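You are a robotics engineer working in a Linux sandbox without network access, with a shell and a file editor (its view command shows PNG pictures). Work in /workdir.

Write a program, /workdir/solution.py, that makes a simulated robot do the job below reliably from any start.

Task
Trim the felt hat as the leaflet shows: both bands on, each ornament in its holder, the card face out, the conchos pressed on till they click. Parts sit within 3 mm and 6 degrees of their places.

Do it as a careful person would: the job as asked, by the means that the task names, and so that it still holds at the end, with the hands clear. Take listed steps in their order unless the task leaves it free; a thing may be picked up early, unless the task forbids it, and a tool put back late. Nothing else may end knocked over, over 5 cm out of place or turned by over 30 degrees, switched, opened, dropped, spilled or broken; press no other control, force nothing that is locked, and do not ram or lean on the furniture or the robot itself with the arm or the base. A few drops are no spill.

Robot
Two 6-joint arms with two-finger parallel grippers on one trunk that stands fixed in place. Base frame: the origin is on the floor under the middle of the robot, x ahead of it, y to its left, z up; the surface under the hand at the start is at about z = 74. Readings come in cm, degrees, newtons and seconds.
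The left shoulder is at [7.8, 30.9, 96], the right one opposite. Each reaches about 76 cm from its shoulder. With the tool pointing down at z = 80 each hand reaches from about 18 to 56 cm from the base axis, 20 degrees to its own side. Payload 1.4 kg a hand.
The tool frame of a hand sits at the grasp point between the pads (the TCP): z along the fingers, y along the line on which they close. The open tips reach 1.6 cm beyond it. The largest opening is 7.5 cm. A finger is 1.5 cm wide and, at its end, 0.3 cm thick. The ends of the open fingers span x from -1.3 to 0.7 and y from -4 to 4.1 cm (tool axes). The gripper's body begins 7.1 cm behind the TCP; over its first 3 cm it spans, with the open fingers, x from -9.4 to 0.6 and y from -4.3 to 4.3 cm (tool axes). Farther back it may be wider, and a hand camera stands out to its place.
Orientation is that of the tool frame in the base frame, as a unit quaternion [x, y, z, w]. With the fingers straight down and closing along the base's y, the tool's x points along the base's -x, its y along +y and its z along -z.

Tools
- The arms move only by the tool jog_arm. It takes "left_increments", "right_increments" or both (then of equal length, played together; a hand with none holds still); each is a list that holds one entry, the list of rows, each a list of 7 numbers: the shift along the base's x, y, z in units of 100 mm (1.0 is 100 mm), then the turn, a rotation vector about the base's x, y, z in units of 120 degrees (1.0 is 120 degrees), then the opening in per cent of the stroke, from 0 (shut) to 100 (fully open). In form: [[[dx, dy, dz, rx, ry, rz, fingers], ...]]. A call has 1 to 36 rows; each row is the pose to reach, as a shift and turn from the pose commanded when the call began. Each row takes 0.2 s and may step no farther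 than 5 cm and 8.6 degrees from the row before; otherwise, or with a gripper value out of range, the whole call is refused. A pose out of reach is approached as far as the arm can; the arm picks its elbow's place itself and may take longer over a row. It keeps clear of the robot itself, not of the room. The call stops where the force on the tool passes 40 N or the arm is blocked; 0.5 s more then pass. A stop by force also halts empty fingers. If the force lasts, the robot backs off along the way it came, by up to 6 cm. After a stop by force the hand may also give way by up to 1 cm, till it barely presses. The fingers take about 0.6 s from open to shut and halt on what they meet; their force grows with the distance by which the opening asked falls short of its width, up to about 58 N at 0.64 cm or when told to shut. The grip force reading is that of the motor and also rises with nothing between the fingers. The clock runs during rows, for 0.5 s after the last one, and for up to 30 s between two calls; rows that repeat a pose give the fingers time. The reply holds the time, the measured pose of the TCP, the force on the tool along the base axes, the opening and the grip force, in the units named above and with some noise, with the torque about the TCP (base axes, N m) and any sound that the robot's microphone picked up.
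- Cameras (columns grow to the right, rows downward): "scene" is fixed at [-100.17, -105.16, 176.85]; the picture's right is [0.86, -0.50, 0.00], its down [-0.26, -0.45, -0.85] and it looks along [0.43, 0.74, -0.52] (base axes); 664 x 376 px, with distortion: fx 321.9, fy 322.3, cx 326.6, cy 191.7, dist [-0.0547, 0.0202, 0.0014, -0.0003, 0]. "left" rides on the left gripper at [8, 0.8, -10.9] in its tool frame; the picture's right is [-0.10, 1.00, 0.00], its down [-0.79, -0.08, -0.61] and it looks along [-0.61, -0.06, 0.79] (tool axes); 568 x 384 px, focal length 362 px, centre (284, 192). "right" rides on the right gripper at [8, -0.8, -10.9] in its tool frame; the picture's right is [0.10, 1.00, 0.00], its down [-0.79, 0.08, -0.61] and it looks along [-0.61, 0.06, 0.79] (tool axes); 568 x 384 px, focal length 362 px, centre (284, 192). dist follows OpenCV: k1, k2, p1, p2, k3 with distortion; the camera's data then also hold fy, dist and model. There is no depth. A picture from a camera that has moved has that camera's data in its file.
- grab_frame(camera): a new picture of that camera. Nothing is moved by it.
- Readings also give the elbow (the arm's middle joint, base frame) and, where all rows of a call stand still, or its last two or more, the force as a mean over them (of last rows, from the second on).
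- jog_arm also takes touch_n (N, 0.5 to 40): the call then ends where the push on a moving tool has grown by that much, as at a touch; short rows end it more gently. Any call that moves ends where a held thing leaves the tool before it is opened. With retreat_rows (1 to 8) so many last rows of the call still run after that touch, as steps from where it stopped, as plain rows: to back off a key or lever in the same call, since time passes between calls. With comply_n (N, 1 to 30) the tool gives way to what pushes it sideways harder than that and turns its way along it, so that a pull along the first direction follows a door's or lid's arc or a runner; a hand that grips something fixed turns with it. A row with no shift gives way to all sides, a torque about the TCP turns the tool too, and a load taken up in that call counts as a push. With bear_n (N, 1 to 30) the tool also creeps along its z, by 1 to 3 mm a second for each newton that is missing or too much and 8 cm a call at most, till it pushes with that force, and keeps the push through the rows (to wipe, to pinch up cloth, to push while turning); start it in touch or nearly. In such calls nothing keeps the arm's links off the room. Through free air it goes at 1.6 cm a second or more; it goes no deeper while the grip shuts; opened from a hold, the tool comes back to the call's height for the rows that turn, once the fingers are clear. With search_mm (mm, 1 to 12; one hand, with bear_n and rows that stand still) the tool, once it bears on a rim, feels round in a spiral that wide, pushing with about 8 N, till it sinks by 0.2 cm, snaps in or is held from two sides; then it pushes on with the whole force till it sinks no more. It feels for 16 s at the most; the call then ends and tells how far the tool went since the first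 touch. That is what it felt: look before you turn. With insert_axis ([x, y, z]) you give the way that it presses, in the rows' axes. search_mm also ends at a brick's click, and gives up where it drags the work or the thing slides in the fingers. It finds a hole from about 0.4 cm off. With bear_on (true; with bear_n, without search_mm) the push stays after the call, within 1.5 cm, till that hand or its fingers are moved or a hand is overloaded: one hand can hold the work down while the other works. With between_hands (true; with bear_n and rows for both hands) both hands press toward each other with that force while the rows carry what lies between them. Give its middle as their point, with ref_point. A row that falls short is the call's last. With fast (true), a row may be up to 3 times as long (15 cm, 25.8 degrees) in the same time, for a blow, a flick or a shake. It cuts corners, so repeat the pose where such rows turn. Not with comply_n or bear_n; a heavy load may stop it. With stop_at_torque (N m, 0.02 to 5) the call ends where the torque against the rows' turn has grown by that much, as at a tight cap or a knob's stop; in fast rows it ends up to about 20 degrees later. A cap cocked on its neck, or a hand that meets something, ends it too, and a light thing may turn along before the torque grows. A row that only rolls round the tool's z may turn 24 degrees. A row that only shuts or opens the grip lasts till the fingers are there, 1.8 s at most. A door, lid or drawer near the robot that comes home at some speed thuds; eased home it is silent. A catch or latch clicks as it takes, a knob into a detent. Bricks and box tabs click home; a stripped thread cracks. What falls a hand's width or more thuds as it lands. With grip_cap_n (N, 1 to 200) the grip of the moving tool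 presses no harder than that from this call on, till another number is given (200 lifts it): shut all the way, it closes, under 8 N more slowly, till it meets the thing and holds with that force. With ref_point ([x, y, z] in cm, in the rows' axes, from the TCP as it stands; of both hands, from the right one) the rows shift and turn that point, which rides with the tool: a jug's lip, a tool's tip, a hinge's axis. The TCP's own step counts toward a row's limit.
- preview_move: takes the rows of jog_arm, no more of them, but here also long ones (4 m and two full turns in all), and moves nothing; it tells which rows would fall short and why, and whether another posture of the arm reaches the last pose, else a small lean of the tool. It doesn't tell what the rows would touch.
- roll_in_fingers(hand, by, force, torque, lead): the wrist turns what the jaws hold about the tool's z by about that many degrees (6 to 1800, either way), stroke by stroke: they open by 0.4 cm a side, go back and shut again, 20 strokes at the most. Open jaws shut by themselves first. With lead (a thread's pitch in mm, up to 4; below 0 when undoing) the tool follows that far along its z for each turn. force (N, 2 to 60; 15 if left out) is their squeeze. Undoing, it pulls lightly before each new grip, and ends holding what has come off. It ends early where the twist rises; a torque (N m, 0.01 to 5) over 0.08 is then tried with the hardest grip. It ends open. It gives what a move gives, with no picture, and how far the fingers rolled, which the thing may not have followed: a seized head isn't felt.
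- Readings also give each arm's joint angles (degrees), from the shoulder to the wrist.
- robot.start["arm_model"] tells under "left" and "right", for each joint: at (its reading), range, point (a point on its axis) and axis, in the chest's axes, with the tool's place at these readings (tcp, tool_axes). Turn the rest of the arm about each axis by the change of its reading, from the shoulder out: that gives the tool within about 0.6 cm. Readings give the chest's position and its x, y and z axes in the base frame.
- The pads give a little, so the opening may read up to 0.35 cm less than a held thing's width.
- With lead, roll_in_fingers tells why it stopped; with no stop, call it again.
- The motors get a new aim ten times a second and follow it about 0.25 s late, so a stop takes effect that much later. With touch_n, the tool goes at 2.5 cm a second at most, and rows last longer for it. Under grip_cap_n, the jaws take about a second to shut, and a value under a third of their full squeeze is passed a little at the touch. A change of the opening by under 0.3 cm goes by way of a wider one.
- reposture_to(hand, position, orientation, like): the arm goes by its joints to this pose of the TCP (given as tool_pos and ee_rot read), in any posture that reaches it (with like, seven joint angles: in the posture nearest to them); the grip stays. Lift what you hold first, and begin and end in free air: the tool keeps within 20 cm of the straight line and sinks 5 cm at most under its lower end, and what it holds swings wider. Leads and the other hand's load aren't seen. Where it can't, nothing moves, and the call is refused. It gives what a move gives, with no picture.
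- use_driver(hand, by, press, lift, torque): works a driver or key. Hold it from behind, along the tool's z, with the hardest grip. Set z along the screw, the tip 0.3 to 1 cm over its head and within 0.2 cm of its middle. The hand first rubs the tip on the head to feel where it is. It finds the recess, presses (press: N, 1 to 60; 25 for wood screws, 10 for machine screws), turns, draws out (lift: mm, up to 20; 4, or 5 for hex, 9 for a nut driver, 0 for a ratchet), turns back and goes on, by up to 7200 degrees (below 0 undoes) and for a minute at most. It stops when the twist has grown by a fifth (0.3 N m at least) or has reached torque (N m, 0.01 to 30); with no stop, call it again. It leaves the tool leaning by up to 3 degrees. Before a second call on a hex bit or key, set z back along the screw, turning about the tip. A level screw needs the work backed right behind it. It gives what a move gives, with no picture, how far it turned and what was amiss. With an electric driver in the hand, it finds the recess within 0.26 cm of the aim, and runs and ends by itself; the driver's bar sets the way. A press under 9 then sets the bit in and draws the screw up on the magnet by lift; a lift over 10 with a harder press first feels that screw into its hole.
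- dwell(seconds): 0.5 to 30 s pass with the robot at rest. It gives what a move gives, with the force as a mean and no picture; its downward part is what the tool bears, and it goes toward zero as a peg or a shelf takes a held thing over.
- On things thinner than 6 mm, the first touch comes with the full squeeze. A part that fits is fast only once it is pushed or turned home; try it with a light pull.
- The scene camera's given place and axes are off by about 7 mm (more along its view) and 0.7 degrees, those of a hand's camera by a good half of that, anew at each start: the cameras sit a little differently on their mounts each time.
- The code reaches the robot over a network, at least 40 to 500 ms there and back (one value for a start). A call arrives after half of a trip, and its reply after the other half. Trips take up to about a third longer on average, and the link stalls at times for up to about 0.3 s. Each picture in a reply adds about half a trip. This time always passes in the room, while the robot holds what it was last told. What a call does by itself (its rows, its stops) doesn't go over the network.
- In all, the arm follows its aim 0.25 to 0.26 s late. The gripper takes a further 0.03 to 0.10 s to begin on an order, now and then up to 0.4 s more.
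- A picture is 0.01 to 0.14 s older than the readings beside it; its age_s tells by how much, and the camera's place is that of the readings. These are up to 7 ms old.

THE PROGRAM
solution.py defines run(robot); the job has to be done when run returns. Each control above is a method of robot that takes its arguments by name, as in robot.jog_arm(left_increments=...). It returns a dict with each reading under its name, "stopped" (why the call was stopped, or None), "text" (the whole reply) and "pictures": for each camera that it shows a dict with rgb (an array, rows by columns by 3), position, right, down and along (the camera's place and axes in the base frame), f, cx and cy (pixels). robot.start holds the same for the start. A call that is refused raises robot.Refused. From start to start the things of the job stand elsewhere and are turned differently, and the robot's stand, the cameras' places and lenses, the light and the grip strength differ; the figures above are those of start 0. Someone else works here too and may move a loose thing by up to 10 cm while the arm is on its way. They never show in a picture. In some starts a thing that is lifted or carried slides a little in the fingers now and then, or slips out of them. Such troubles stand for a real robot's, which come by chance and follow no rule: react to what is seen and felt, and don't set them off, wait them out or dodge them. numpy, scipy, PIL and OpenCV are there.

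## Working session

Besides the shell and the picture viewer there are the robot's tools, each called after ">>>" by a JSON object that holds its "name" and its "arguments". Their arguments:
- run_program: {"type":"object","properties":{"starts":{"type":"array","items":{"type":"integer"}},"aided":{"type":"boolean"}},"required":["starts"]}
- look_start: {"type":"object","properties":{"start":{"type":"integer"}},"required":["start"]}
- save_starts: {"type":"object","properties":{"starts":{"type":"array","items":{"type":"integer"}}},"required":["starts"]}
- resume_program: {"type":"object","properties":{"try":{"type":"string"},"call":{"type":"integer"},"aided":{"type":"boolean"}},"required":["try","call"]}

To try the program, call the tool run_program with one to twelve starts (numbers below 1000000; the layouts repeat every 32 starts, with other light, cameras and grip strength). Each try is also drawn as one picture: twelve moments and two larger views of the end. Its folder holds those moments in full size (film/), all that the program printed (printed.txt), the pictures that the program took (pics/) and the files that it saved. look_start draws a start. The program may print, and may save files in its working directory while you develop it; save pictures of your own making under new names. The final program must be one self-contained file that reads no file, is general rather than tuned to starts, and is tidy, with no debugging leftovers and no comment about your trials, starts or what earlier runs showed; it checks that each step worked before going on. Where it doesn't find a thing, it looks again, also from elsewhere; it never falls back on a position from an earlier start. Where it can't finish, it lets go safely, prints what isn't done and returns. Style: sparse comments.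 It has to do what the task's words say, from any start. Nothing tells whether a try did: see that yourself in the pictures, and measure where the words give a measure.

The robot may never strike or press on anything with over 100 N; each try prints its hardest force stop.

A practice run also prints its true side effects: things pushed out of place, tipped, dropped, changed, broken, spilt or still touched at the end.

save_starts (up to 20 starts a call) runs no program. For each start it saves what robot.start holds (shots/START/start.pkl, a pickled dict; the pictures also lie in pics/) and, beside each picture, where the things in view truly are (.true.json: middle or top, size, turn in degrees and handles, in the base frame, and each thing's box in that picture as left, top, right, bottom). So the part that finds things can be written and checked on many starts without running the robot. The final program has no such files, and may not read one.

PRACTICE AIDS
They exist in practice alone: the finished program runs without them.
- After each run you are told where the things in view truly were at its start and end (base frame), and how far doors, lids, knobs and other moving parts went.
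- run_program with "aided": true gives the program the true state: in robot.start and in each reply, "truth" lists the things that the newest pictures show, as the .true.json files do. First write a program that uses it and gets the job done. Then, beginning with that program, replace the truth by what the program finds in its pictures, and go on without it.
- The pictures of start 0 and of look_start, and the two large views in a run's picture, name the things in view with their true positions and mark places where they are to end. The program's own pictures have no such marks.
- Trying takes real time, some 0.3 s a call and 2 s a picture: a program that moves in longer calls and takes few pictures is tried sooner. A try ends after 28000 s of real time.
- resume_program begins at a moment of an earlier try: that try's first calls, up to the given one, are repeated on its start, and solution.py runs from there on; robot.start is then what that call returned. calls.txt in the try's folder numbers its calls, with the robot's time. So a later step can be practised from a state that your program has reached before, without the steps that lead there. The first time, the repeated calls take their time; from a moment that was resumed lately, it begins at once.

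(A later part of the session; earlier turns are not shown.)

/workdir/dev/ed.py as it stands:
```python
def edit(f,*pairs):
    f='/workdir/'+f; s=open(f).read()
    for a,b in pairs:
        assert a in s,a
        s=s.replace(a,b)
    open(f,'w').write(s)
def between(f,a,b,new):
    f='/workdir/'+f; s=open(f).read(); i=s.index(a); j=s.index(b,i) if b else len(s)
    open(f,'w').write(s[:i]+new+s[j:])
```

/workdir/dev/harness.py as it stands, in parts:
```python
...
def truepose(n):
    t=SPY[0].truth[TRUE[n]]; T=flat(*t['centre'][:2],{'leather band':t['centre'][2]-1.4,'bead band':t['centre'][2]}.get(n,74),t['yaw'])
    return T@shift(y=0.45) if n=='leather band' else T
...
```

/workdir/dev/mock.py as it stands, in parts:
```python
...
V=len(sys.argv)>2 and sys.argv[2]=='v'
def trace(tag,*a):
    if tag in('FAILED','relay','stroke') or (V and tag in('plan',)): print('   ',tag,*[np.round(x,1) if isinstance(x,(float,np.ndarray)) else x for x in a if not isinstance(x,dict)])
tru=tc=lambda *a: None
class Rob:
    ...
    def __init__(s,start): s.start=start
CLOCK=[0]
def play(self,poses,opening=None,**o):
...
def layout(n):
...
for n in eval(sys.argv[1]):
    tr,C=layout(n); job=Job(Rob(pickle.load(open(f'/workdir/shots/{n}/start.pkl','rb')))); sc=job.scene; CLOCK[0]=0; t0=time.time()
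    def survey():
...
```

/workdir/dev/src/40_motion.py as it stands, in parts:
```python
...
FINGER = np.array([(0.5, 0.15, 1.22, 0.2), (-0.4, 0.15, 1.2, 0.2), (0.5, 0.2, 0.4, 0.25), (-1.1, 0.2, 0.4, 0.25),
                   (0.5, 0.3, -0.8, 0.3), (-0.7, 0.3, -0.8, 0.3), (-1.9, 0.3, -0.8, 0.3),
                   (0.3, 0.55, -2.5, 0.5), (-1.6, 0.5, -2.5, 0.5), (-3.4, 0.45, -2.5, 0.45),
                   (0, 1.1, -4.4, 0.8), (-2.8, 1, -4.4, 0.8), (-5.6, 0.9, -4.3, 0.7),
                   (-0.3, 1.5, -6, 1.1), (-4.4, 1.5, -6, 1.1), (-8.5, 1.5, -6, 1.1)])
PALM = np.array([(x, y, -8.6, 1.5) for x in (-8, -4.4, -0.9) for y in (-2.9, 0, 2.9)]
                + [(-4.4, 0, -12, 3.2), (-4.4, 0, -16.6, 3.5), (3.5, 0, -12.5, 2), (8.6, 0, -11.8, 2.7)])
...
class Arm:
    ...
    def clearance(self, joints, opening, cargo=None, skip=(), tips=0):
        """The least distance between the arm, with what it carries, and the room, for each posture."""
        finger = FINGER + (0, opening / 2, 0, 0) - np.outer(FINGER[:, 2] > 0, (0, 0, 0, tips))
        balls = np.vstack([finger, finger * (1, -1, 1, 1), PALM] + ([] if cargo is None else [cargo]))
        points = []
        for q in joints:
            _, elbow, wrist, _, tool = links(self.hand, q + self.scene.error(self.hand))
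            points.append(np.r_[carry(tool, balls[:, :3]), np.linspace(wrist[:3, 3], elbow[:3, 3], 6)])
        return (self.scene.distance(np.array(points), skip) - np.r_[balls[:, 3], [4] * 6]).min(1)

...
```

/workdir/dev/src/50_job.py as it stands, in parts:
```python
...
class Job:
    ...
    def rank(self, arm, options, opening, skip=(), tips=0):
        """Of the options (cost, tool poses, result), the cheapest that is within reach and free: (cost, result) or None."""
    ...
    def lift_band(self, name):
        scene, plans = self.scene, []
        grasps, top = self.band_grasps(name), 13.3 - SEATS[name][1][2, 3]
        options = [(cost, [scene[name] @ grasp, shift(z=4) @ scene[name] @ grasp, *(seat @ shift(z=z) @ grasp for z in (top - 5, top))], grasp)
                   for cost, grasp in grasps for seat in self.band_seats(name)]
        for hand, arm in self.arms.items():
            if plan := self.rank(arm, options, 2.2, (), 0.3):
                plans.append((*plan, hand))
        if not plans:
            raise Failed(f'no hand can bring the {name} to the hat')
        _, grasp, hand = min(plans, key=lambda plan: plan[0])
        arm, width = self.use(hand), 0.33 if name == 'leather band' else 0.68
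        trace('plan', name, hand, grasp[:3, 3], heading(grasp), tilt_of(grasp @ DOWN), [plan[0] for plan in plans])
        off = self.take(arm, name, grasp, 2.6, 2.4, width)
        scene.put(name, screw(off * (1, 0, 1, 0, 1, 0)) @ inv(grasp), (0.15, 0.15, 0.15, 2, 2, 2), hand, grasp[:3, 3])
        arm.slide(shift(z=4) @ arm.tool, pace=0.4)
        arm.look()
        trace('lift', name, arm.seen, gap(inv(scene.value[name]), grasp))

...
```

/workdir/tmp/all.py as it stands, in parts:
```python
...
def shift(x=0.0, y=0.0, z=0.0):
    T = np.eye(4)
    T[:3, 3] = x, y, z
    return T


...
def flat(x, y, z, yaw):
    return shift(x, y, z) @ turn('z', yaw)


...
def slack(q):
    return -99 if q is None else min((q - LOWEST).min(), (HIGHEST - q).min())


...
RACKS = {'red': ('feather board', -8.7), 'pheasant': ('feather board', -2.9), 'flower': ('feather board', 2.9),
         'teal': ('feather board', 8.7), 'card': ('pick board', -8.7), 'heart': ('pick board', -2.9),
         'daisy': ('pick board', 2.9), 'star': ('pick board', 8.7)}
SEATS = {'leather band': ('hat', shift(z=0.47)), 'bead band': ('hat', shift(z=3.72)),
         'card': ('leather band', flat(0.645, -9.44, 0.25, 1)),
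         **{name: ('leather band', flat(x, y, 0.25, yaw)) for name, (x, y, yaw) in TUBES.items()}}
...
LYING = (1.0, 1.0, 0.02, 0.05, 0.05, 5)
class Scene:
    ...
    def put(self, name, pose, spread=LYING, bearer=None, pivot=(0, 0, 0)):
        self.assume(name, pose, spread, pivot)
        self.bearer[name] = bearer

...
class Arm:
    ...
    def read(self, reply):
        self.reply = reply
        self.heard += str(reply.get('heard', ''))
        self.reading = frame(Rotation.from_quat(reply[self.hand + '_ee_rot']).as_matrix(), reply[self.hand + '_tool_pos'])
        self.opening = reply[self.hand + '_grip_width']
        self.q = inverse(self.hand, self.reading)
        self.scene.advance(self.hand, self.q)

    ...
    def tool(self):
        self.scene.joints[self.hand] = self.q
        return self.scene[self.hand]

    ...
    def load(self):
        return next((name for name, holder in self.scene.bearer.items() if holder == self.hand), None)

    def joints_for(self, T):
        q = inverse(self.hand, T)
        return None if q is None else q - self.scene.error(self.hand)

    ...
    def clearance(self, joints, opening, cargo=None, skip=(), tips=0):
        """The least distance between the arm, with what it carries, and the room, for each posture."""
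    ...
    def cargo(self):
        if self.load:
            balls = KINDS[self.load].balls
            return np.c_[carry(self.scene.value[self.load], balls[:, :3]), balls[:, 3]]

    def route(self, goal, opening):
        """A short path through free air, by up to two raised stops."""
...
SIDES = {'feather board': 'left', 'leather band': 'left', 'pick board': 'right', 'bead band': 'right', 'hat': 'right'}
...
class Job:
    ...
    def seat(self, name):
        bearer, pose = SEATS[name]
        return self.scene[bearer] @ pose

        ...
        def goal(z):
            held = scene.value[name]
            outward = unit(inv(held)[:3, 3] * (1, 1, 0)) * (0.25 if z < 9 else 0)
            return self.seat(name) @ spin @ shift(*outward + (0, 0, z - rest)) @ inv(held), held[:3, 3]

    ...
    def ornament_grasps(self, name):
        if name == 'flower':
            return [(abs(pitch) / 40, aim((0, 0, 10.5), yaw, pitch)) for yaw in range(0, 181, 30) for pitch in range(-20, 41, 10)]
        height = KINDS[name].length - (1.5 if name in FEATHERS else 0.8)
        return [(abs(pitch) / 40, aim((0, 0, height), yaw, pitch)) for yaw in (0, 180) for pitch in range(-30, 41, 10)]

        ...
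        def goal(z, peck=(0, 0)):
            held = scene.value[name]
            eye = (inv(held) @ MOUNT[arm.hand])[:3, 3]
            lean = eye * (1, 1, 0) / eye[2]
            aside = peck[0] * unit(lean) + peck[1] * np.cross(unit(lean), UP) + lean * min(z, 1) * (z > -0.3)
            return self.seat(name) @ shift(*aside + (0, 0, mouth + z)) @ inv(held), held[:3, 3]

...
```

```bash
cd /workdir && grep -n "def body" -B62 runs/011_start7/solution.py | tail -64 | cut -c1-260; tail -22 runs/011_start7/solution.py | cut -c1-260; cat runs/011_start7/printed.txt | cut -c1-220 | head -40
```

```text
702-            lengths = np.abs(np.diff(corners, axis=0) * (1, 1, 1, 0.6, 0.6, 0.3)).max(1)
703-            if lengths.sum() < cheapest:
704-                path = np.vstack([np.linspace(a, b, int(n / 1.5) + 3)[1:] for a, b, n in zip(corners, corners[1:], lengths)])
705-                places = np.array([forward(self.hand, q + self.scene.error(self.hand))[:3, 3] for q in path])
706-                wanted = np.minimum(2.2, (room + 0.25 * np.linalg.norm(places[:, None] - ends, axis=2)).min(1) - 0.3)
707-                if (self.clearance(path, opening, cargo) > wanted).all():
708-                    best, cheapest = corners[1:], lengths.sum()
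709-            if best is not None and (attempt == 0 or attempt > 60):
710-                return best
711-        raise Failed('there is no free way')
712-
713-    def travel(self, goal, opening=None):
714-        corners = self.route(goal, max(self.opening, opening or 0))
715-        return self.follow([q for q in corners for _ in range(2)][:-1], opening, 0.7 if self.load else 1.0)
716-
717-
718-# ======== dev harness (not part of the final program)
719-import pickle, traceback, zlib, base64, time
720-np.set_printoptions(precision=2,suppress=True,linewidth=200)
721-TRUE={'hat':'western felt hat','leather band':'leather hat band','bead band':'turquoise bead hat band','feather board':'feather board','pick board':'hat pick board','leaflet':'hat trimming leaflet',
722- 'pheasant feather':'barred pheasant feather','teal feather':'teal feather','red feather':'red feather','flower':'dried button flower','star pick':'star hat pick','heart pick':'heart hat pick','daisy pick':'daisy hat pick','card':'small playing card'}
723-class Spy:
724-    def __init__(s,robot):
725-        s.r=robot; s.start=robot.start; s.Refused=robot.Refused; s.log=[]; s.truth={}; s.n=0; s.scene=None; s.note(robot.start); s.t=0
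726-    def note(s,r):
727-        for t in r.get('truth',[]): s.truth[t['name'] if 'concho' not in t['name'] else ('concho',len([1 for u in r['truth'][:r['truth'].index(t)] if 'concho' in u['name']]))]=t
728-    def __getattr__(s,name):
729-        def call(**kw):
730-            r=getattr(s.r,name)(**kw); s.n+=1; s.note(r); s.t=r.get('time',s.t)
731-            s.log.append(dict(n=s.n,name=name,kw=kw,r={k:v for k,v in r.items() if k!='pictures'}))
732-            if r.get('stopped') or 'sound' in r.get('text','') or 'short' in r.get('text',''): say('CALL',[l[:150] for l in r['text'].splitlines() if not l.startswith(('left','right','chest','time','truth'))])
733-            return r
734-        return call
735-SPY=[None]; SHOTS=[]; MARKS={}
736-def say(*a): print('[%d %ds]'%(SPY[0].n,SPY[0].t),*a,flush=True)
737-_look=Arm.look
738-def look(self,*names):
739-    out=_look(self,*names); p=self.picture
740-    SHOTS.append(dict(n=SPY[0].n,hand=self.hand,q=p.q,opening=p.opening,scene={k:v for k,v in self.scene.copy().__dict__.items() if k!='cov'},counts=out,truth=SPY[0].log[-1]['r'].get('truth')))
741-    return out
742-Arm.look=look
743-def tru(n):
744-    t=SPY[0].truth.get(TRUE.get(n,n)); return t and (t['centre'],t['yaw'],t['tilt'],t['foot_top_z'])
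745-def truepose(n):
746-    t=SPY[0].truth[TRUE[n]]; T=flat(*t['centre'][:2],{'leather band':t['centre'][2]-1.4,'bead band':t['centre'][2]}.get(n,74),t['yaw'])
747-    return T@shift(y=0.45) if n=='leather band' else T
748-def dev_main(robot,body):
749-    SPY[0]=Spy(robot)
750-    try: body(SPY[0])
751-    except Exception: print(traceback.format_exc()[-900:])
752-    finally: pickle.dump(dict(log=SPY[0].log,shots=SHOTS,marks=MARKS,truth0=robot.start.get('truth')),open('log.pkl','wb'))
753-def setup(robot):
754-    sc=Scene(); A={h:Arm(robot,sc,h) for h in HANDS}
755-    for h in HANDS: sc.track('fingers',A[h].picture)
756-    for n in ('feather board','pick board','leather band','bead band','hat'): sc.put(n,truepose(n),(.05,.05,.02,.03,.03,.4),'table' if n=='hat' else 'felt')
757-    for h,b,r in (('left','feather board','leather band'),('right','pick board','bead band')):
758-        c=sc[r][:3,3]
759-        for dx,dy,z,yaw in ((-1,0,99,0),(2,4,94,-55),(2,-4,94,55)):
760-            A[h].travel(aim((c[0]+dx,c[1]+dy,z),yaw)); say(h,{k:v for k,v in A[h].look(b,r,'fingers').items() if v[1]})
761-    return sc,A
762-def rel(n):
763-    return gap(inv(truepose('hat'))@truepose(n),np.eye(4))[[0,1,2,5]],tru(n)[2]
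764:def body(robot):
    return gap(inv(truepose('hat'))@truepose(n),np.eye(4))[[0,1,2,5]],tru(n)[2]
def body(robot):
    sc,A=setup(robot); L,R=A['left'],A['right']
    R.travel(aim((24,-42,100)))
    for a,n,end,dz,seat,pitch in ((L,'leather band',-9.71,2.87,.5,10),(R,'bead band',9.97,0.5,3.8,10)):
        G=shift(end,0,dz+0.25)@aim((0,0,0),90,pitch)
        a.travel(shift(z=5)@sc[n]@G,3); a.look(n); a.slide(shift(z=2.2)@sc[n]@G,2.2); a.look(n); a.settle(shift(z=2)@sc[n]@G)
        a.slide(sc[n]@G); a.settle(sc[n]@G); a.look(); say('pre',gap(a.tool,sc[n]@G))
        a.set_fingers(0,grip_cap_n=30); a.set_fingers(0); say('grip',a.opening,a.reply[a.hand+'_gripper_force']); a.look(); say(tru(n))
        sc.put(n,inv(a.tool)@sc[n],(.3,.3,.3,3,3,3),holder=a.hand)
        a.slide(shift(z=4)@a.tool); say(a.look(n)[n],tru(n),gap(sc[n],truepose(n)))
        goal=lambda z: sc['hat']@shift(z=z)@inv(sc.value[n])
        a.travel(goal(13.5)); say({k:v for k,v in a.look('hat',n).items() if v[1]},rel(n))
        for z in (12.5,9,7,6,5,4.2,3.5):
            if z<seat+1.5: break
            a.slide(goal(z)); a.settle(goal(z),sc.value[n][:3,3],tries=2); sc.doubt(n,(.03,.03,.03,.3,.3,.3)); sc.doubt('hat',(.05,.05,0,0,0,.1)); c=a.look('hat',n)
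            say(z,c['hat'],c[n],rel(n),gap(inv(sc['hat'])@sc[n],np.eye(4)),tru('hat')[:2],a.reply[a.hand+'_wrist_force'])
        a.set_fingers(1.3); sc.put(n,sc['hat']@shift(z=seat),(.2,.2,.3,1,1,2),'hat'); a.look(); say('rel',rel(n),tru('hat')[:2])
        a.slide(shift(z=9)@a.tool); say(a.look('hat',n)[n],rel(n),gap(inv(sc['hat'])@sc[n],np.eye(4)),tru('hat')[:2])
        h=sc['hat'][:3,3]; a.travel(aim((h[0]-8,h[1]+(8 if a is L else -8),92),-45 if a is L else 45),0); a.look('hat',n)
        a.travel(aim((24,42 if a is L else -42,100)))
def run(robot): dev_main(robot,body)
[2 3s] left {'feather board': (86, 93), 'leather band': (82, 85), 'fingers': (65, 70), 'hat': (43, 45)}
[4 6s] left {'feather board': (83, 99), 'leather band': (87, 103), 'fingers': (61, 70), 'hat': (34, 34)}
[6 11s] left {'feather board': (93, 100), 'leather band': (99, 111), 'fingers': (60, 70), 'hat': (14, 14)}
[8 13s] right {'pick board': (89, 96), 'bead band': (72, 74), 'fingers': (65, 70), 'hat': (76, 78)}
[10 16s] right {'pick board': (91, 101), 'bead band': (75, 76), 'fingers': (69, 70)}
[12 21s] right {'pick board': (89, 99), 'bead band': (79, 80), 'fingers': (70, 70), 'hat': (44, 44)}
[22 33s] pre [ 0.01 -0.    0.    0.18 -0.26  0.03]
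[24 36s] grip 0.33 27.9
[25 36s] ([29.5, 22.6, 77.4], -86.0, 7, [74.6, 80.2])
[27 38s] (0, 50) ([29.5, 22.6, 81.4], -86.0, 6, [78.6, 84.2]) [-0.55  0.02 -1.21  0.05 -0.42 -4.15]
[29 45s] {'hat': (21, 28), 'leather band': (0, 55), 'feather board': (25, 28)} (array([ 0.27,  0.05, 13.9 ,  4.  ]), 6)
[33 48s] 12.5 (21, 27) (0, 43) (array([ 0.26,  0.65, 13.3 ,  5.  ]), 6) [ 0.11 -0.11 12.59  0.12 -0.14 -0.21] ([38.0, -7.4, 79.6], -90.0) [-0.3, -0.2, 0.9]
[37 51s] 9 (17, 22) (0, 48) (array([0.16, 0.55, 9.7 , 5.  ]), 6) [ 0.07 -0.11  8.97  0.03  0.05 -0.01] ([38.0, -7.4, 79.6], -90.0) [-5.7, 4.9, -0.9]
[41 54s] 7 (18, 19) (0, 41) (array([-0.04,  0.75,  7.7 ,  5.  ]), 6) [-0.12 -0.    6.91 -0.08  0.09  0.06] ([38.0, -7.4, 79.6], -90.0) [-2.4, -0.2, -0.4]
[45 57s] 6 (16, 18) (16, 32) (array([-0.03,  0.65,  6.8 ,  4.  ]), 6) [ 0.08  0.24  6.32 -2.21 -1.71  2.03] ([38.0, -7.4, 79.6], -90.0) [-0.6, -0.5, -0.2]
[49 60s] 5 (18, 18) (0, 30) (array([-0.12,  0.35,  5.4 ,  2.  ]), 4) [-0.09 -0.02  4.9  -0.05  0.15  0.04] ([38.0, -7.4, 79.6], -90.0) [-2.6, 4.9, -1.3]
[53 63s] 4.2 (18, 18) (0, 31) (array([-0.32,  0.35,  5.  ,  2.  ]), 3) [-0.29 -0.01  4.44  0.06  0.57  0.11] ([38.0, -7.4, 79.6], -90.0) [-0.9, 3.0, 4.0]
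[57 66s] 3.5 (17, 17) (0, 31) (array([-0.32,  0.35,  4.9 ,  2.  ]), 4) [-0.31  0.    4.36  0.09  0.63  0.13] ([38.0, -7.4, 79.6], -90.0) [-2.7, 5.0, 7.7]
[59 68s] rel (array([-0.4 ,  0.05,  4.2 ,  0.  ]), 6) ([38.0, -7.8, 79.6], -90.0)
[61 71s] (0, 12) (array([ 0.05, -0.05,  0.5 , -5.  ]), 0) [-0.   -0.05  0.5   0.    0.    0.  ] ([38.2, -7.3, 79.6], -91.0)
[79 91s] pre [-0.11  0.2   0.6   0.28  0.12 -0.38]
[81 94s] grip 0.68 32.9
[82 94s] ([29.5, -40.0, 76.0], -98.0, 0, [75.6, 76.4])
[84 96s] (18, 40) ([29.4, -40.0, 79.8], -98.0, 0, [79.3, 80.2]) [-0.18 -0.    0.2   0.35  0.19  4.5 ]
[86 104s] {'hat': (35, 37), 'bead band': (0, 46), 'pick board': (21, 25), 'leather band': (0, 18)} (array([ 0.5 ,  0.21, 12.6 , -5.  ]), 1)
[90 107s] 12.5 (36, 39) (0, 50) (array([ 0.2,  0. , 12.1, -4. ]), 1) [ 0.2  -0.03 12.35 -0.2  -0.4  -0.04] ([38.2, -7.3, 79.6], -91.0) [-2.0, -0.7, -1.1]
[94 110s] 9 (35, 37) (16, 22) (array([ 0.2, -0.1,  8.4, -4. ]), 1) [ 0.21 -0.08  8.64 -0.33 -0.15 -0.95] ([38.2, -7.3, 79.6], -91.0) [1.7, 0.8, -2.9]
[97 113s] 7 (34, 37) (0, 22) (array([ 0.1,  0.1,  6.8, -3. ]), 1) [ 0.13  0.02  6.84 -0.   -0.21  0.12] ([38.2, -7.3, 79.6], -91.0) [2.3, 1.1, -2.1]
[101 116s] 6 (36, 37) (0, 22) (array([ 0.3 ,  0.11,  6.  , -4.  ]), 1) [ 0.27  0.14  6.07  0.2  -0.67 -0.04] ([38.2, -7.3, 79.6], -91.0) [-1.5, -1.4, 5.3]
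[103 117s] rel (array([ 0.4 , -0.09,  5.9 , -2.  ]), 2) ([38.2, -7.1, 79.6], -91.0)
[105 121s] (11, 20) (array([ 0.1,  0. ,  3.7, -1. ]), 0) [ 0.11 -0.05  3.79 -0.04  0.01 -0.05] ([38.2, -7.6, 79.6], -91.0)
```

```bash
cd /workdir && python3 - <<'E'
import sys; sys.path.insert(0,'dev')
from ed import *
between('dev/src/40_motion.py','        finger = FINGER + (0, opening / 2, 0, 0) - np.outer','            _, elbow, wrist, _, tool','''        points = []
        for q, width in zip(joints, np.broadcast_to(opening, len(joints))):
            finger = FINGER + (0, width / 2, 0, 0) - np.outer(FINGER[:, 2] > 0, (0, 0, 0, tips))
            balls = np.vstack([finger, finger * (1, -1, 1, 1), PALM] + ([] if cargo is None else [cargo]))
''')
edit('dev/src/50_job.py',("self.rank(arm, options, 2.2, (), 0.3)","self.rank(arm, options, (2.2, 2.2, 0.5, 0.5), (), 0.3)"))
E
export OMP_NUM_THREADS=1; timeout 500 python3 dev/mock.py "[7]" v
```

```text
7 3 conchos
    plan leather band right [9.2 2.6 3. ] -67.2 20.8 [np.float64(1.1284344443827943), 0.5]
    plan bead band right [9.4 2.8 0.9] -69.4 5.0 [np.float64(0.7579701756080454)]
    plan card 3.5 -0.0 0.0
    relay concho 1 1.3 left [24.  6. 74.] 0.0
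    relay concho 2 1.0 left [24.  6. 74.] 10.0
    relay concho 3 1.9 left [30.  14.  74.9] 20.0
    FAILED concho 3 there is no free way
    relay concho 3 2.5 left [30.  14.  74.9] 30.0
    plan star 1.0 180.0 0.0
    plan heart 0.2 180.0 0.0
    plan daisy 0.0 180.0 0.0
    plan flower 0.0 -120.0 0.0
    plan red 0.0 180.0 0.0
    plan teal 0.2 180.0 10.0
    plan pheasant 0.0 180.0 0.0
    clock 885 cpu 28
```

```bash
cd /workdir && grep -i "plan" runs/022_start7/printed.txt runs/018_start7/printed.txt | cut -c1-200; export OMP_NUM_THREADS=1; (timeout 560 python3 dev/mock.py "[0,1,2,3,4,37,6,8,9,10,11,12,13,14,15]" > tmp/m1.txt 2>&1 &  timeout 560 python3 dev/mock.py "range(16,32)" > tmp/m2.txt 2>&1; wait); cat tmp/m1.txt tmp/m2.txt | grep -v "Not done\|not to be found" | uniq -c | cut -c5-150
```

```text
runs/018_start7/printed.txt:[18 162s] card plan [ 3.05 20.02  0.22  1.  ] [ 0.87 -0.   -0.5  -0.5   0.   -0.87]
runs/018_start7/printed.txt:[112 266s] star plan [ 0.47 10.65  0.75  1.  ] [-0.98  0.    0.17 -0.17  0.   -0.98]
runs/018_start7/printed.txt:[154 325s] heart plan [ 0.   18.37  0.73  1.  ] [-1.  0.  0.  0.  0. -1.]
runs/018_start7/printed.txt:[190 374s] daisy plan [ 0.   23.68  0.91  1.  ] [-1.  0.  0.  0.  0. -1.]
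runs/018_start7/printed.txt:[229 429s] flower plan [ 0.   17.57  0.76  1.  ] [-0. -1.  0.  0.  0. -1.]
runs/018_start7/printed.txt:[332 541s] red plan [ 0.25 21.42  0.9   1.  ] [-0.98  0.   -0.17  0.17  0.   -0.98]
runs/018_start7/printed.txt:[371 593s] teal plan [ 0.25 16.01  0.61  1.  ] [-0.98  0.   -0.17  0.17  0.   -0.98]
runs/018_start7/printed.txt:[407 641s] pheasant plan [ 0.   13.76  0.77  1.  ] [ 1. -0.  0.  0.  0. -1.]
  1 0 3 conchos
  1     stroke right [0.5, 0.1, -1.6] 90.0 -5.0 None
  1     stroke right [0.5, 0.1, -1.6] -5.0 -90.0 None
  1     relay concho 2 3.1 left [24. -6. 74.] 38.0
  1     FAILED concho 2 there is no free way
  1     relay concho 2 4.6 left [24. -6. 74.] 38.0
  1     FAILED concho 2 a place is out of reach
  2     FAILED concho 2 a concho is out of reach
  1     clock 317 cpu 39
  1 1 3 conchos
  4     FAILED concho 1 a concho is out of reach
  4     FAILED concho 2 a concho is out of reach
  4     FAILED concho 3 a concho is out of reach
  4     FAILED red the left hand cannot bring the red to its holder
  4     FAILED pheasant the left hand cannot bring the pheasant to its holder
  4     FAILED concho 1 a concho is out of reach
  4     FAILED concho 2 a concho is out of reach
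  4     FAILED concho 3 a concho is out of reach
  1     clock 519 cpu 15
  1 2 3 conchos
  1     relay concho 1 0.8 left [24.  0. 74.] 0.0
  1     relay concho 2 7.8 left [24.  0. 74.] 38.0
  1     relay concho 3 0.0 left [24.  0. 74.] 0.0
  1     clock 856 cpu 26
  1 3 3 conchos
  1     relay concho 1 1.8 left [24.   8.  74.9] 0.0
  1     clock 774 cpu 34
  1 4 3 conchos
  1     relay concho 1 0.9 left [24. 10. 74.] 0.0
  1     relay concho 2 0.0 left [24. 10. 74.] 0.0
  1     relay concho 3 2.7 left [28. 12. 74.] 30.0
  1     clock 871 cpu 25
  1 37 3 conchos
  1     relay concho 1 1.2 left [24.  8. 74.] 0.0
  1     relay concho 3 0.1 left [24.  8. 74.] 0.0
  1     clock 821 cpu 24
  1 6 3 conchos
  1     relay concho 1 3.2 left [24.  10.  74.9] 20.0
  1     relay concho 3 2.8 left [30.   8.  74.9] 30.0
  1     FAILED concho 3 there is no free way
  1     relay concho 3 3.0 left [26.   8.  74.9] 38.0
  1     clock 870 cpu 35
  1 8 3 conchos
  1     relay concho 1 0.8 left [24. -6. 74.] 0.0
  1     FAILED concho 1 there is no free way
  1     relay concho 2 0.0 left [24. -6. 74.] 0.0
  1     clock 722 cpu 17
  1 9 3 conchos
  1     relay concho 1 0.9 left [24.  4. 74.] 0.0
  1     relay concho 2 0.0 left [24.  4. 74.] 0.0
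  1     FAILED concho 2 there is no free way
  1     relay concho 2 0.0 left [24.  4. 74.] 0.0
  1     FAILED concho 2 a place is out of reach
  1     relay concho 2 1.3 left [24.  4. 74.] 10.0
  1     FAILED concho 2 a place is out of reach
  1     relay concho 2 2.1 left [28.  12.  74.9] 20.0
  1     FAILED concho 2 a place is out of reach
  1     clock 331 cpu 23
  1 10 3 conchos
  1     relay concho 1 1.4 left [24.  4. 74.] 0.0
  1     relay concho 2 0.0 left [24.  4. 74.] 0.0
  1     FAILED concho 3 there is no free way
  1     clock 777 cpu 41
  1 11 3 conchos
  1     stroke right [0.5, 0.7, -0.4] 5.0 -90.0 None
  1     relay concho 1 2.6 left [24. 12. 74.] 10.0
  1     relay concho 2 0.3 left [24. 12. 74.] 0.0
  1     relay concho 3 0.3 left [24. 12. 74.] 0.0
  1     clock 887 cpu 38
  1 12 1 conchos
  1     relay concho 1 1.6 left [24.  0. 74.] 0.0
  4     FAILED pheasant the left hand cannot bring the pheasant to its holder
  1     clock 649 cpu 15
  1 13 3 conchos
  1     relay concho 1 2.1 left [ 24. -10.  74.] 10.0
  1     FAILED concho 1 there is no free way
  1     FAILED pheasant a place is out of reach
  1     clock 722 cpu 24
  1 14 2 conchos
  1     relay concho 2 3.3 left [24.  6. 74.] 20.0
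  1     FAILED concho 2 there is no free way
  1     relay concho 2 2.7 left [24.  6. 74.] 30.0
  1     clock 766 cpu 35
  1 15 2 conchos
  1     relay concho 1 0.8 left [26. -6. 74.] 0.0
  1     relay concho 2 5.3 left [26. -6. 74.] 38.0
  1     clock 778 cpu 29
  1 16 3 conchos
  1     relay concho 1 1.3 left [24. 10. 74.] 0.0
  1     FAILED concho 1 there is no free way
  1     relay concho 1 1.3 left [24. 10. 74.] 0.0
  1                            ~~^^^^^^^^^^^^^^^^^^^^^^^^^^^^^^^^^^^^^^^^^
  1   File "/workdir/tmp/all.py", line 1077, in take
  1     arm.settle(place(0), tries=2)
  1     ~~~~~~~~~~^^^^^^^^^^^^^^^^^^^
  1   File "/workdir/tmp/all.py", line 908, in settle
  1     self.nudge(goal, point)
  1     ~~~~~~~~~~^^^^^^^^^^^^^
  1   File "/workdir/tmp/all.py", line 901, in nudge
  1     return self.follow([self.q + min(options, key=lambda option: option[0])[1]], free=free)
  1            ~~~~~~~~~~~^^^^^^^^^^^^^^^^^^^^^^^^^^^^^^^^^^^^^^^^^^^^^^^^^^^^^^^^^^^^^^^^^^^^^
  1   File "/workdir/dev/mock.py", line 19, in follow
  1     assert slack(self.q)>-1,self.q
  1            ^^^^^^^^^^^^^^^^
  1 AssertionError: [  9.66  38.83  65.14  77.5   -0.46 122.68]
  1 
  1     clock 219 cpu 31
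  1 17 2 conchos
  1     relay concho 1 0.8 left [24. -4. 74.] 0.0
  1     relay concho 2 0.1 left [24. -4. 74.] 0.0
  1     FAILED concho 2 there is no free way
  1     clock 694 cpu 23
  1 18 3 conchos
  1     relay concho 2 0.0 left [24. -6. 74.] 0.0
  1     clock 772 cpu 29
  1 19 3 conchos
  1     relay concho 2 0.0 left [24.  0. 74.] 0.0
  1     relay concho 3 2.3 left [24.  0. 74.] 20.0
  1     FAILED concho 3 there is no free way
  1     relay concho 3 2.4 left [24.  0. 74.] 30.0
  1 ^^^^^^^^^^^^^^^^^^^^^^^^^^^^^^^^
  1   File "/workdir/tmp/all.py", line 1073, in take
  1     arm.settle(place(above), tolerance=0.2, tries=2)
  1     ~~~~~~~~~~^^^^^^^^^^^^^^^^^^^^^^^^^^^^^^^^^^^^^^
  1   File "/workdir/tmp/all.py", line 908, in settle
  1     self.nudge(goal, point)
  1     ~~~~~~~~~~^^^^^^^^^^^^^
  1   File "/workdir/tmp/all.py", line 901, in nudge
  1     return self.follow([self.q + min(options, key=lambda option: option[0])[1]], free=free)
  1            ~~~~~~~~~~~^^^^^^^^^^^^^^^^^^^^^^^^^^^^^^^^^^^^^^^^^^^^^^^^^^^^^^^^^^^^^^^^^^^^^
  1   File "/workdir/dev/mock.py", line 19, in follow
  1     assert slack(self.q)>-1,self.q
  1            ^^^^^^^^^^^^^^^^
  1 AssertionError: [ -8.64  20.88 134.56 -33.31  45.34 160.2 ]
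  1 
  1     clock 361 cpu 21
  1 20 3 conchos
  1     stroke right [-0.6, 0.3, 0.7] -4.0 -90.0 None
  4     FAILED star the right hand cannot bring the star to its holder
  4     FAILED daisy the right hand cannot bring the daisy to its holder
  4     FAILED teal the left hand cannot bring the teal to its holder
  1     clock 658 cpu 12
  1 21 1 conchos
  1     stroke right [0.0, -1.0, -0.5] 178.0 -90.0 None
  1     relay concho 1 0.8 left [ 24. -10.  74.] 0.0
  1     clock 723 cpu 11
  1 22 0 conchos
  1     clock 595 cpu 7
  1 23 2 conchos
  1     relay concho 1 0.8 left [24. -6. 74.] 0.0
  1     relay concho 2 0.0 left [24. -6. 74.] 0.0
  1     clock 793 cpu 14
  1 24 0 conchos
  1     clock 596 cpu 7
  1 25 1 conchos
  1     clock 637 cpu 8
  1 26 2 conchos
  1     relay concho 1 0.8 left [ 24. -10.  74.] 0.0
  1     relay concho 2 0.0 left [ 24. -10.  74.] 0.0
  1     clock 776 cpu 12
  1 27 2 conchos
  1     relay concho 1 3.2 left [ 24. -10.  74.] 30.0
  1     FAILED concho 1 there is no free way
  1     relay concho 1 3.8 left [ 24. -10.  74.] 38.0
  1                      ~~^^^^^^^^^^^^^^^^^^^^^^^^^^^^^^^^^^^^^^^^^
  1   File "/workdir/tmp/all.py", line 1079, in take
  1     arm.settle(place(0), tries=3)
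  1     ~~~~~~~~~~^^^^^^^^^^^^^^^^^^^
  1   File "/workdir/tmp/all.py", line 908, in settle
  1     self.nudge(goal, point)
  1     ~~~~~~~~~~^^^^^^^^^^^^^
  1   File "/workdir/tmp/all.py", line 901, in nudge
  1     return self.follow([self.q + min(options, key=lambda option: option[0])[1]], free=free)
  1            ~~~~~~~~~~~^^^^^^^^^^^^^^^^^^^^^^^^^^^^^^^^^^^^^^^^^^^^^^^^^^^^^^^^^^^^^^^^^^^^^
  1   File "/workdir/dev/mock.py", line 19, in follow
  1     assert slack(self.q)>-1,self.q
  1            ^^^^^^^^^^^^^^^^
  1 AssertionError: [   1.42   72.96   19.8    79.65  -69.79 -117.67]
  1 
  1     clock 225 cpu 19
  1 28 2 conchos
  1     relay concho 1 1.4 left [24.  10.  74.9] 0.0
  1     relay concho 2 3.0 left [26.   8.  74.9] 38.0
  1     clock 788 cpu 22
  1 29 2 conchos
  1     relay concho 1 1.1 left [ 24. -10.  74.] 0.0
  1     relay concho 2 0.2 left [ 24. -10.  74.] 0.0
  1     clock 788 cpu 19
  1 30 2 conchos
  1     relay concho 1 0.8 left [24.  0. 74.] 0.0
  1     relay concho 2 0.0 left [24.  0. 74.] 0.0
  1     clock 779 cpu 17
  1 31 3 conchos
  1     relay concho 1 2.1 left [24.  8. 74.] 0.0
  1     relay concho 2 2.6 left [26.  8. 74.] 30.0
  1     relay concho 3 2.4 left [24.  8. 74.] 30.0
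  1     clock 868 cpu 39
```

```bash
cd /workdir && cat > dev/m2.py <<'E'
import sys; a=sys.argv[1]; sys.argv[1]='[]'
exec(open('/workdir/dev/mock.py').read())
for n in eval(a):
    tr,C=layout(n); job=Job(Rob(pickle.load(open(f'/workdir/shots/{n}/start.pkl','rb')))); sc=job.scene
    for m in ('hat','feather board','pick board'): sc.put(m,truepose(m,tr))
    sc.put('hat',flat(*sc['hat'][:3,3],-90)); sc.put('leather band',SEATS['leather band'][1],LYING,'hat')
    for m,(b,x) in RACKS.items(): sc.put(m,shift(x,11.78,.8),LYING,b)
    out=[]
    for m in ('card','star','heart','daisy','flower','red','teal','pheasant'):
        arm=job.arms[SIDES[RACKS[m][0]]]; res=[]
        for c,G in job.ornament_grasps(m):
            s=[min(slack(arm.joints_for(T@shift(z=h)@G)) for h in (0,4.2)) for T in (sc[m],job.seat(m))]
            res.append(s)
        res=np.array(res); out.append('%s %3d/%3d/%3d'%(m[:3],res[:,0].max(),res[:,1].max(),res.min(1).max()))
    print('%2d'%n,sc['hat'][:2,3],*out)
E
export OMP_NUM_THREADS=1; timeout 200 python3 dev/m2.py "[1,2,8,12,13,15,17,20,21,22,24,25,26,27,29,11,3]"
```

```text
 1 [48.3 -8. ] car  28/ 54/ 26 sta  40/ 40/ 12 hea  31/ 34/ 25 dai  36/ 29/ 25 flo  68/ 66/ 65 red   6/ 44/  0 tea   9/ 32/  9 phe -10/ 17/-99
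 2 [42.5 -9. ] car  30/ 51/ 30 sta  40/ 44/ 19 hea  29/ 39/ 29 dai  34/ 35/ 28 flo  58/ 59/ 57 red  16/ 53/ 15 tea  26/ 42/ 26 phe  12/ 29/ 12
 8 [42.5 -4. ] car  32/ 53/ 32 sta  41/ 50/ 18 hea  31/ 41/ 31 dai  34/ 34/ 27 flo  61/ 59/ 57 red  22/ 50/ 17 tea  22/ 39/ 21 phe  12/ 26/ 12
12 [48.  -8.6] car  19/ 54/ 19 sta  29/ 39/ 18 hea  19/ 34/ 19 dai  24/ 29/ 24 flo  66/ 67/ 66 red  15/ 44/  3 tea  12/ 33/ 12 phe   3/ 18/  0
13 [47.5 -4. ] car  21/ 56/ 21 sta  28/ 44/ 18 hea  19/ 35/ 19 dai  23/ 28/ 22 flo  64/ 60/ 59 red  18/ 43/ 10 tea  14/ 32/ 14 phe   6/ 18/  4
15 [ 42.7 -14.1] car  29/ 47/ 29 sta  41/ 41/ 15 hea  31/ 38/ 30 dai  37/ 39/ 30 flo  60/ 68/ 59 red  17/ 52/ 16 tea  30/ 43/ 30 phe  17/ 30/ 16
17 [42.5 -4. ] car  30/ 53/ 30 sta  39/ 50/ 18 hea  29/ 41/ 29 dai  33/ 34/ 26 flo  60/ 59/ 58 red  19/ 50/ 17 tea  24/ 39/ 23 phe  12/ 26/ 12
20 [ 43.2 -21.2] car  27/ 44/ 27 sta  17/ 39/ 12 hea  29/ 41/ 27 dai  30/ 44/ 30 flo  66/ 55/ 55 red  11/ 46/  8 tea  10/ 39/  9 phe  11/ 25/  9
21 [45.4 -8.4] car  17/ 52/ 16 sta  24/ 42/ 20 hea  15/ 36/ 15 dai  19/ 32/ 19 flo  66/ 61/ 61 red   9/ 48/  8 tea  20/ 38/ 19 phe   5/ 23/  5
22 [ 47.5 -14. ] car  23/ 48/ 22 sta  27/ 38/ 10 hea  26/ 35/ 25 dai  29/ 35/ 27 flo  70/ 67/ 66 red  12/ 45/ 11 tea  23/ 34/ 23 phe  13/ 18/ 13
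24 [ 47.1 -18. ] car  34/ 45/ 23 sta  33/ 37/ 16 hea  37/ 37/ 28 dai  39/ 39/ 35 flo  70/ 57/ 56 red  10/ 43/  8 tea  21/ 33/ 21 phe  11/ 13/ 11
25 [ 47.6 -13.1] car  16/ 49/ 16 sta  24/ 38/ 15 hea  19/ 34/ 19 dai  23/ 34/ 23 flo  69/ 68/ 68 red   7/ 45/  5 tea  19/ 34/ 18 phe   5/ 18/  5
26 [ 47.5 -14. ] car  30/ 48/ 24 sta  38/ 38/  9 hea  34/ 35/ 24 dai  37/ 35/ 30 flo  69/ 67/ 66 red  11/ 45/ 10 tea  23/ 34/ 23 phe  12/ 18/ 12
27 [ 42.5 -19. ] car  43/ 44/ 22 sta  51/ 40/ 22 hea  49/ 41/ 34 dai  51/ 42/ 39 flo  64/ 63/ 63 red  28/ 51/ 27 tea  39/ 42/ 39 phe  29/ 29/ 29
29 [38.9  1.1] car  39/ 54/ 39 sta  38/ 49/ 24 hea  36/ 49/ 34 dai  36/ 39/ 29 flo  51/ 50/ 48 red  34/ 47/ 17 tea  23/ 38/ 22 phe  23/ 27/ 19
11 [34.9 -4.8] car  38/ 49/ 38 sta  43/ 44/ 21 hea  36/ 44/ 35 dai  38/ 41/ 31 flo  55/ 52/ 49 red  26/ 50/ 23 tea  28/ 49/ 27 phe  17/ 36/ 17
 3 [ 36.2 -14.2] car  44/ 42/ 24 sta  54/ 38/ 15 hea  48/ 40/ 30 dai  52/ 40/ 33 flo  56/ 64/ 53 red  23/ 60/ 22 tea  38/ 52/ 38 phe  23/ 41/ 21
```

```bash
cd /workdir && grep -h "grip" runs/014_start7/printed.txt | cut -c1-120; grep -h "plan" runs/014_start7/printed.txt | cut -c1-120; python3 - <<'E'
import sys; sys.path.insert(0,'dev')
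from ed import *
edit('dev/mock.py',("def trace(tag,*a):\n","def trace(tag,*a):\n    if tag=='FAILED' and V: print('     ',[(f.name,f.lineno) for f in traceback.extract_tb(a[1].__traceback__)][1:],DBG)\n"),
("CLOCK=[0]","CLOCK=[0]; DBG={}\n_r=Arm.route\ndef route(self,goal,opening):\n    DBG.clear(); e=self.joints_for(goal); DBG.update(hand=self.hand,q=self.q,e=e,p=self.tool[:3,3],g=goal[:3,3],room=None if e is None else self.clearance([self.q,e],opening,self.cargo())); return _r(self,goal,opening)\nArm.route=route"))
E
export OMP_NUM_THREADS=1; timeout 500 python3 dev/mock.py "[8,9,13,19]" v 2>&1| grep -v "plan \|Not done" | cut -c1-420
```

```text
[35 180s] grip 0.05 18.2 
[86 244s] grip 0.53 28.4 
[140 306s] grip 1.97 21.0 heart 13/24
[193 365s] grip 0.52 27.3 
[245 431s] grip 1.98 21.0 flower 13/23
[293 498s] grip 0.12 28.2 red 0/30
[344 557s] grip 2.32 21.6 teal 33/57
[389 612s] grip 0.13 28.2 pheasan 0/29
[18 160s] card plan [ 3.1  19.91  0.21  1.  ] [ 0.87 -0.   -0.5  -0.5   0.   -0.87]
[70 227s] star plan [ 0.5  10.5   0.77  1.  ] [-0.98  0.    0.17 -0.17  0.   -0.98]
[123 290s] heart plan [ 3.8  18.22  0.05  1.  ] [-0.   -0.77 -0.64  0.    0.64 -0.77]
[176 348s] daisy plan [ 0.   24.29  0.9   1.  ] [-1.  0.  0.  0.  0. -1.]
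[230 413s] flower plan [ 0.   17.31  0.8   1.  ] [-0. -1.  0.  0.  0. -1.]
[278 481s] red plan [ 0.25 21.59  0.71  1.  ] [-0.98  0.   -0.17  0.17  0.   -0.98]
[329 540s] teal plan [0.88 9.74 0.71 1.  ] [-0. -1.  0.  0.  0. -1.]
[377 599s] pheasant plan [ 0.   12.84  1.64  1.  ] [ 1. -0.  0.  0.  0. -1.]
8 3 conchos
    relay concho 1 0.8 left [24. -6. 74.] 0.0
      [('fit_concho', 1621), ('relay', 1563), ('lift_concho', 1540), ('take', 30), ('take', 1069), ('travel', 956), ('route', 15), ('route', 950)] {'hand': 'left', 'q': array([ 30.89,   0.39,  97.38,  82.23,  -0.  , -30.89]), 'e': array([ 2.61, 63.  , 50.2 , 66.8 , -0.  , 72.39]), 'p': array([ 25.,  44., 101.]), 'g': array([55.21, 28.05, 79.82]), 'room': array([9.66, 2.3 ])}
    FAILED concho 1 there is no free way
      [('fit_concho', 1617)] {'hand': 'left', 'q': array([ 30.89,   0.39,  97.38,  82.23,  -0.  , -30.89]), 'e': array([ 2.61, 63.  , 50.2 , 66.8 , -0.  , 72.39]), 'p': array([ 25.,  44., 101.]), 'g': array([55.21, 28.05, 79.82]), 'room': array([9.66, 2.3 ])}
    FAILED concho 1 a concho is not to be found
      [('fit_concho', 1617)] {'hand': 'left', 'q': array([ 30.89,   0.39,  97.38,  82.23,  -0.  , -30.89]), 'e': array([ 2.61, 63.  , 50.2 , 66.8 , -0.  , 72.39]), 'p': array([ 25.,  44., 101.]), 'g': array([55.21, 28.05, 79.82]), 'room': array([9.66, 2.3 ])}
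    FAILED concho 1 a concho is not to be found
      [('fit_concho', 1617)] {'hand': 'left', 'q': array([ 30.89,   0.39,  97.38,  82.23,  -0.  , -30.89]), 'e': array([ 2.61, 63.  , 50.2 , 66.8 , -0.  , 72.39]), 'p': array([ 25.,  44., 101.]), 'g': array([55.21, 28.05, 79.82]), 'room': array([9.66, 2.3 ])}
    FAILED concho 1 a concho is not to be found
    relay concho 2 0.0 left [24. -6. 74.] 0.0
      [('fit_concho', 1617)] {'hand': 'left', 'q': array([-40.19,  39.01,  62.68,  80.17,  -0.54, -67.35]), 'e': array([-45.05,  12.13, 104.73,  45.67,  16.73,  42.46]), 'p': array([40.11,  6.3 , 93.42]), 'g': array([33.  ,  5.7 , 92.05]), 'room': array([1.72, 3.33])}
    FAILED concho 1 a concho is not to be found
      [('fit_concho', 1617)] {'hand': 'left', 'q': array([-40.19,  39.01,  62.68,  80.17,  -0.54, -67.35]), 'e': array([-45.05,  12.13, 104.73,  45.67,  16.73,  42.46]), 'p': array([40.11,  6.3 , 93.42]), 'g': array([33.  ,  5.7 , 92.05]), 'room': array([1.72, 3.33])}
    FAILED concho 1 a concho is not to be found
      [('fit_concho', 1617)] {'hand': 'left', 'q': array([-40.19,  39.01,  62.68,  80.17,  -0.54, -67.35]), 'e': array([-45.05,  12.13, 104.73,  45.67,  16.73,  42.46]), 'p': array([40.11,  6.3 , 93.42]), 'g': array([33.  ,  5.7 , 92.05]), 'room': array([1.72, 3.33])}
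    FAILED concho 1 a concho is not to be found
      [('fit_concho', 1617)] {'hand': 'left', 'q': array([-40.19,  39.01,  62.68,  80.17,  -0.54, -67.35]), 'e': array([-45.05,  12.13, 104.73,  45.67,  16.73,  42.46]), 'p': array([40.11,  6.3 , 93.42]), 'g': array([33.  ,  5.7 , 92.05]), 'room': array([1.72, 3.33])}
    FAILED concho 1 a concho is not to be found
    clock 722 cpu 31
9 3 conchos
    relay concho 1 0.9 left [24.  4. 74.] 0.0
    relay concho 2 0.0 left [24.  4. 74.] 0.0
      [('fit_concho', 1621), ('relay', 1565), ('travel', 956), ('route', 15), ('route', 950)] {'hand': 'left', 'q': array([ 0.52, 62.57, 53.81, 63.67, -0.  , 59.48]), 'e': array([-60.93,  30.97, 113.61,  35.44,   0.02, -44.07]), 'p': array([53.82, 26.64, 78.62]), 'g': array([23.99,  3.95, 78.12]), 'room': array([3.  , 1.19])}
    FAILED concho 2 there is no free way
    relay concho 2 0.0 left [24.  4. 74.] 0.0
      [('fit_concho', 1621), ('relay', 1563), ('lift_concho', 1540), ('take', 30), ('take', 1072), ('slide', 885)] {'hand': 'left', 'q': array([ 0.52, 60.03, 47.23, 72.79,  0.  , 59.48]), 'e': array([ 1.25, 51.33, 53.89, 74.81,  0.02, 88.75]), 'p': array([53.82, 26.64, 83.62]), 'g': array([53.8 , 26.65, 87.82]), 'room': array([6.27, 6.68])}
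    FAILED concho 2 a place is out of reach
    relay concho 2 1.3 left [24.  4. 74.] 10.0
      [('fit_concho', 1621), ('relay', 1563), ('lift_concho', 1540), ('take', 30), ('take', 1072), ('slide', 885)] {'hand': 'left', 'q': array([ 1.25, 51.74, 46.33, 81.97,  0.02, 88.75]), 'e': array([ -12.26,   42.34,   55.64,   78.99,    9.56, -108.  ]), 'p': array([53.8 , 26.65, 90.82]), 'g': array([53.84, 26.65, 95.05]), 'room': array([ 6.82, 11.92])}
    FAILED concho 2 a place is out of reach
    relay concho 2 2.1 left [28.  12.  74.9] 20.0
      [('fit_concho', 1621), ('relay', 1563), ('lift_concho', 1540), ('take', 30), ('take', 1072), ('slide', 885)] {'hand': 'left', 'q': array([ -12.26,   44.22,   45.47,   87.28,    9.56, -108.  ]), 'e': array([-8.34, 38.88, 43.31, 73.92, 11.48,  4.35]), 'p': array([53.84, 26.65, 98.05]), 'g': array([ 53.57,  26.04, 102.32]), 'room': array([12.  , 11.78])}
    FAILED concho 2 a place is out of reach
    clock 331 cpu 40
13 3 conchos
    relay concho 1 2.1 left [ 24. -10.  74.] 10.0
      [('fit_concho', 1621), ('relay', 1563), ('lift_concho', 1540), ('take', 30), ('take', 1069), ('travel', 956), ('route', 15), ('route', 950)] {'hand': 'left', 'q': array([ 30.89,   0.39,  97.38,  82.23,  -0.  , -30.89]), 'e': array([12.13, 72.33, 34.04, 73.13, -9.99, 92.92]), 'p': array([ 25.,  44., 101.]), 'g': array([59.12, 34.04, 79.85]), 'room': array([9.66, 0.85])}
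    FAILED concho 1 there is no free way
      [('fit_concho', 1617)] {'hand': 'left', 'q': array([ 30.89,   0.39,  97.38,  82.23,  -0.  , -30.89]), 'e': array([12.13, 72.33, 34.04, 73.13, -9.99, 92.92]), 'p': array([ 25.,  44., 101.]), 'g': array([59.12, 34.04, 79.85]), 'room': array([9.66, 0.85])}
    FAILED concho 1 a concho is not to be found
      [('fit_concho', 1617)] {'hand': 'left', 'q': array([ 30.89,   0.39,  97.38,  82.23,  -0.  , -30.89]), 'e': array([12.13, 72.33, 34.04, 73.13, -9.99, 92.92]), 'p': array([ 25.,  44., 101.]), 'g': array([59.12, 34.04, 79.85]), 'room': array([9.66, 0.85])}
    FAILED concho 1 a concho is not to be found
      [('fit_concho', 1617)] {'hand': 'left', 'q': array([ 30.89,   0.39,  97.38,  82.23,  -0.  , -30.89]), 'e': array([12.13, 72.33, 34.04, 73.13, -9.99, 92.92]), 'p': array([ 25.,  44., 101.]), 'g': array([59.12, 34.04, 79.85]), 'room': array([9.66, 0.85])}
    FAILED concho 1 a concho is not to be found
      [('fit_ornament', 1340), ('slide', 885)] {'hand': 'left', 'q': array([ -1.  ,  46.16,  51.11,  83.05,   0.  , -89.3 ]), 'e': array([-36.2 ,  47.76,  46.26,  85.98,   0.  , -71.5 ]), 'p': array([51.99, 33.6 , 93.11]), 'g': array([44.79,  6.79, 93.98]), 'room': array([1.2 , 1.86])}
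    FAILED pheasant a place is out of reach
      [('fit_concho', 1617)] {'hand': 'left', 'q': array([-22.45,  42.7 ,  58.54,  79.59,  -9.41,  94.44]), 'e': array([-39.71,  19.65,  95.14,  46.3 ,  15.06,  37.19]), 'p': array([45.  ,  6.26, 93.42]), 'g': array([38.  ,  5.7 , 92.05]), 'room': array([1.69, 3.33])}
    FAILED concho 1 a concho is not to be found
      [('fit_concho', 1617)] {'hand': 'left', 'q': array([-22.45,  42.7 ,  58.54,  79.59,  -9.41,  94.44]), 'e': array([-39.71,  19.65,  95.14,  46.3 ,  15.06,  37.19]), 'p': array([45.  ,  6.26, 93.42]), 'g': array([38.  ,  5.7 , 92.05]), 'room': array([1.69, 3.33])}
    FAILED concho 1 a concho is not to be found
      [('fit_concho', 1617)] {'hand': 'left', 'q': array([-22.45,  42.7 ,  58.54,  79.59,  -9.41,  94.44]), 'e': array([-39.71,  19.65,  95.14,  46.3 ,  15.06,  37.19]), 'p': array([45.  ,  6.26, 93.42]), 'g': array([38.  ,  5.7 , 92.05]), 'room': array([1.69, 3.33])}
    FAILED concho 1 a concho is not to be found
      [('fit_concho', 1617)] {'hand': 'left', 'q': array([-22.45,  42.7 ,  58.54,  79.59,  -9.41,  94.44]), 'e': array([-39.71,  19.65,  95.14,  46.3 ,  15.06,  37.19]), 'p': array([45.  ,  6.26, 93.42]), 'g': array([38.  ,  5.7 , 92.05]), 'room': array([1.69, 3.33])}
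    FAILED concho 1 a concho is not to be found
    clock 722 cpu 27
19 3 conchos
    relay concho 2 0.0 left [24.  0. 74.] 0.0
    relay concho 3 2.3 left [24.  0. 74.] 20.0
      [('fit_concho', 1621), ('relay', 1565), ('travel', 956), ('route', 15), ('route', 950)] {'hand': 'left', 'q': array([ -10.86,   68.44,   48.  ,   56.56,   18.85, -110.27]), 'e': array([-44.93,  43.79,  97.77,  48.82, -17.27,  58.35]), 'p': array([62.09, 28.69, 78.71]), 'g': array([24.02,  0.  , 78.21]), 'room': array([3.  , 2.13])}
    FAILED concho 3 there is no free way
    relay concho 3 2.4 left [24.  0. 74.] 30.0
^^^^^^^^^^^^^^^^^^^^^^^^^^^^^^^^
  File "/workdir/tmp/all.py", line 1073, in take
    arm.settle(place(above), tolerance=0.2, tries=2)
    ~~~~~~~~~~^^^^^^^^^^^^^^^^^^^^^^^^^^^^^^^^^^^^^^
  File "/workdir/tmp/all.py", line 908, in settle
    self.nudge(goal, point)
    ~~~~~~~~~~^^^^^^^^^^^^^
  File "/workdir/tmp/all.py", line 901, in nudge
    return self.follow([self.q + min(options, key=lambda option: option[0])[1]], free=free)
           ~~~~~~~~~~~^^^^^^^^^^^^^^^^^^^^^^^^^^^^^^^^^^^^^^^^^^^^^^^^^^^^^^^^^^^^^^^^^^^^^
  File "/workdir/dev/mock.py", line 24, in follow
    assert slack(self.q)>-1,self.q
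           ^^^^^^^^^^^^^^^^
AssertionError: [ -8.64  20.88 134.56 -33.31  45.34 160.2 ]

    clock 361 cpu 34
```

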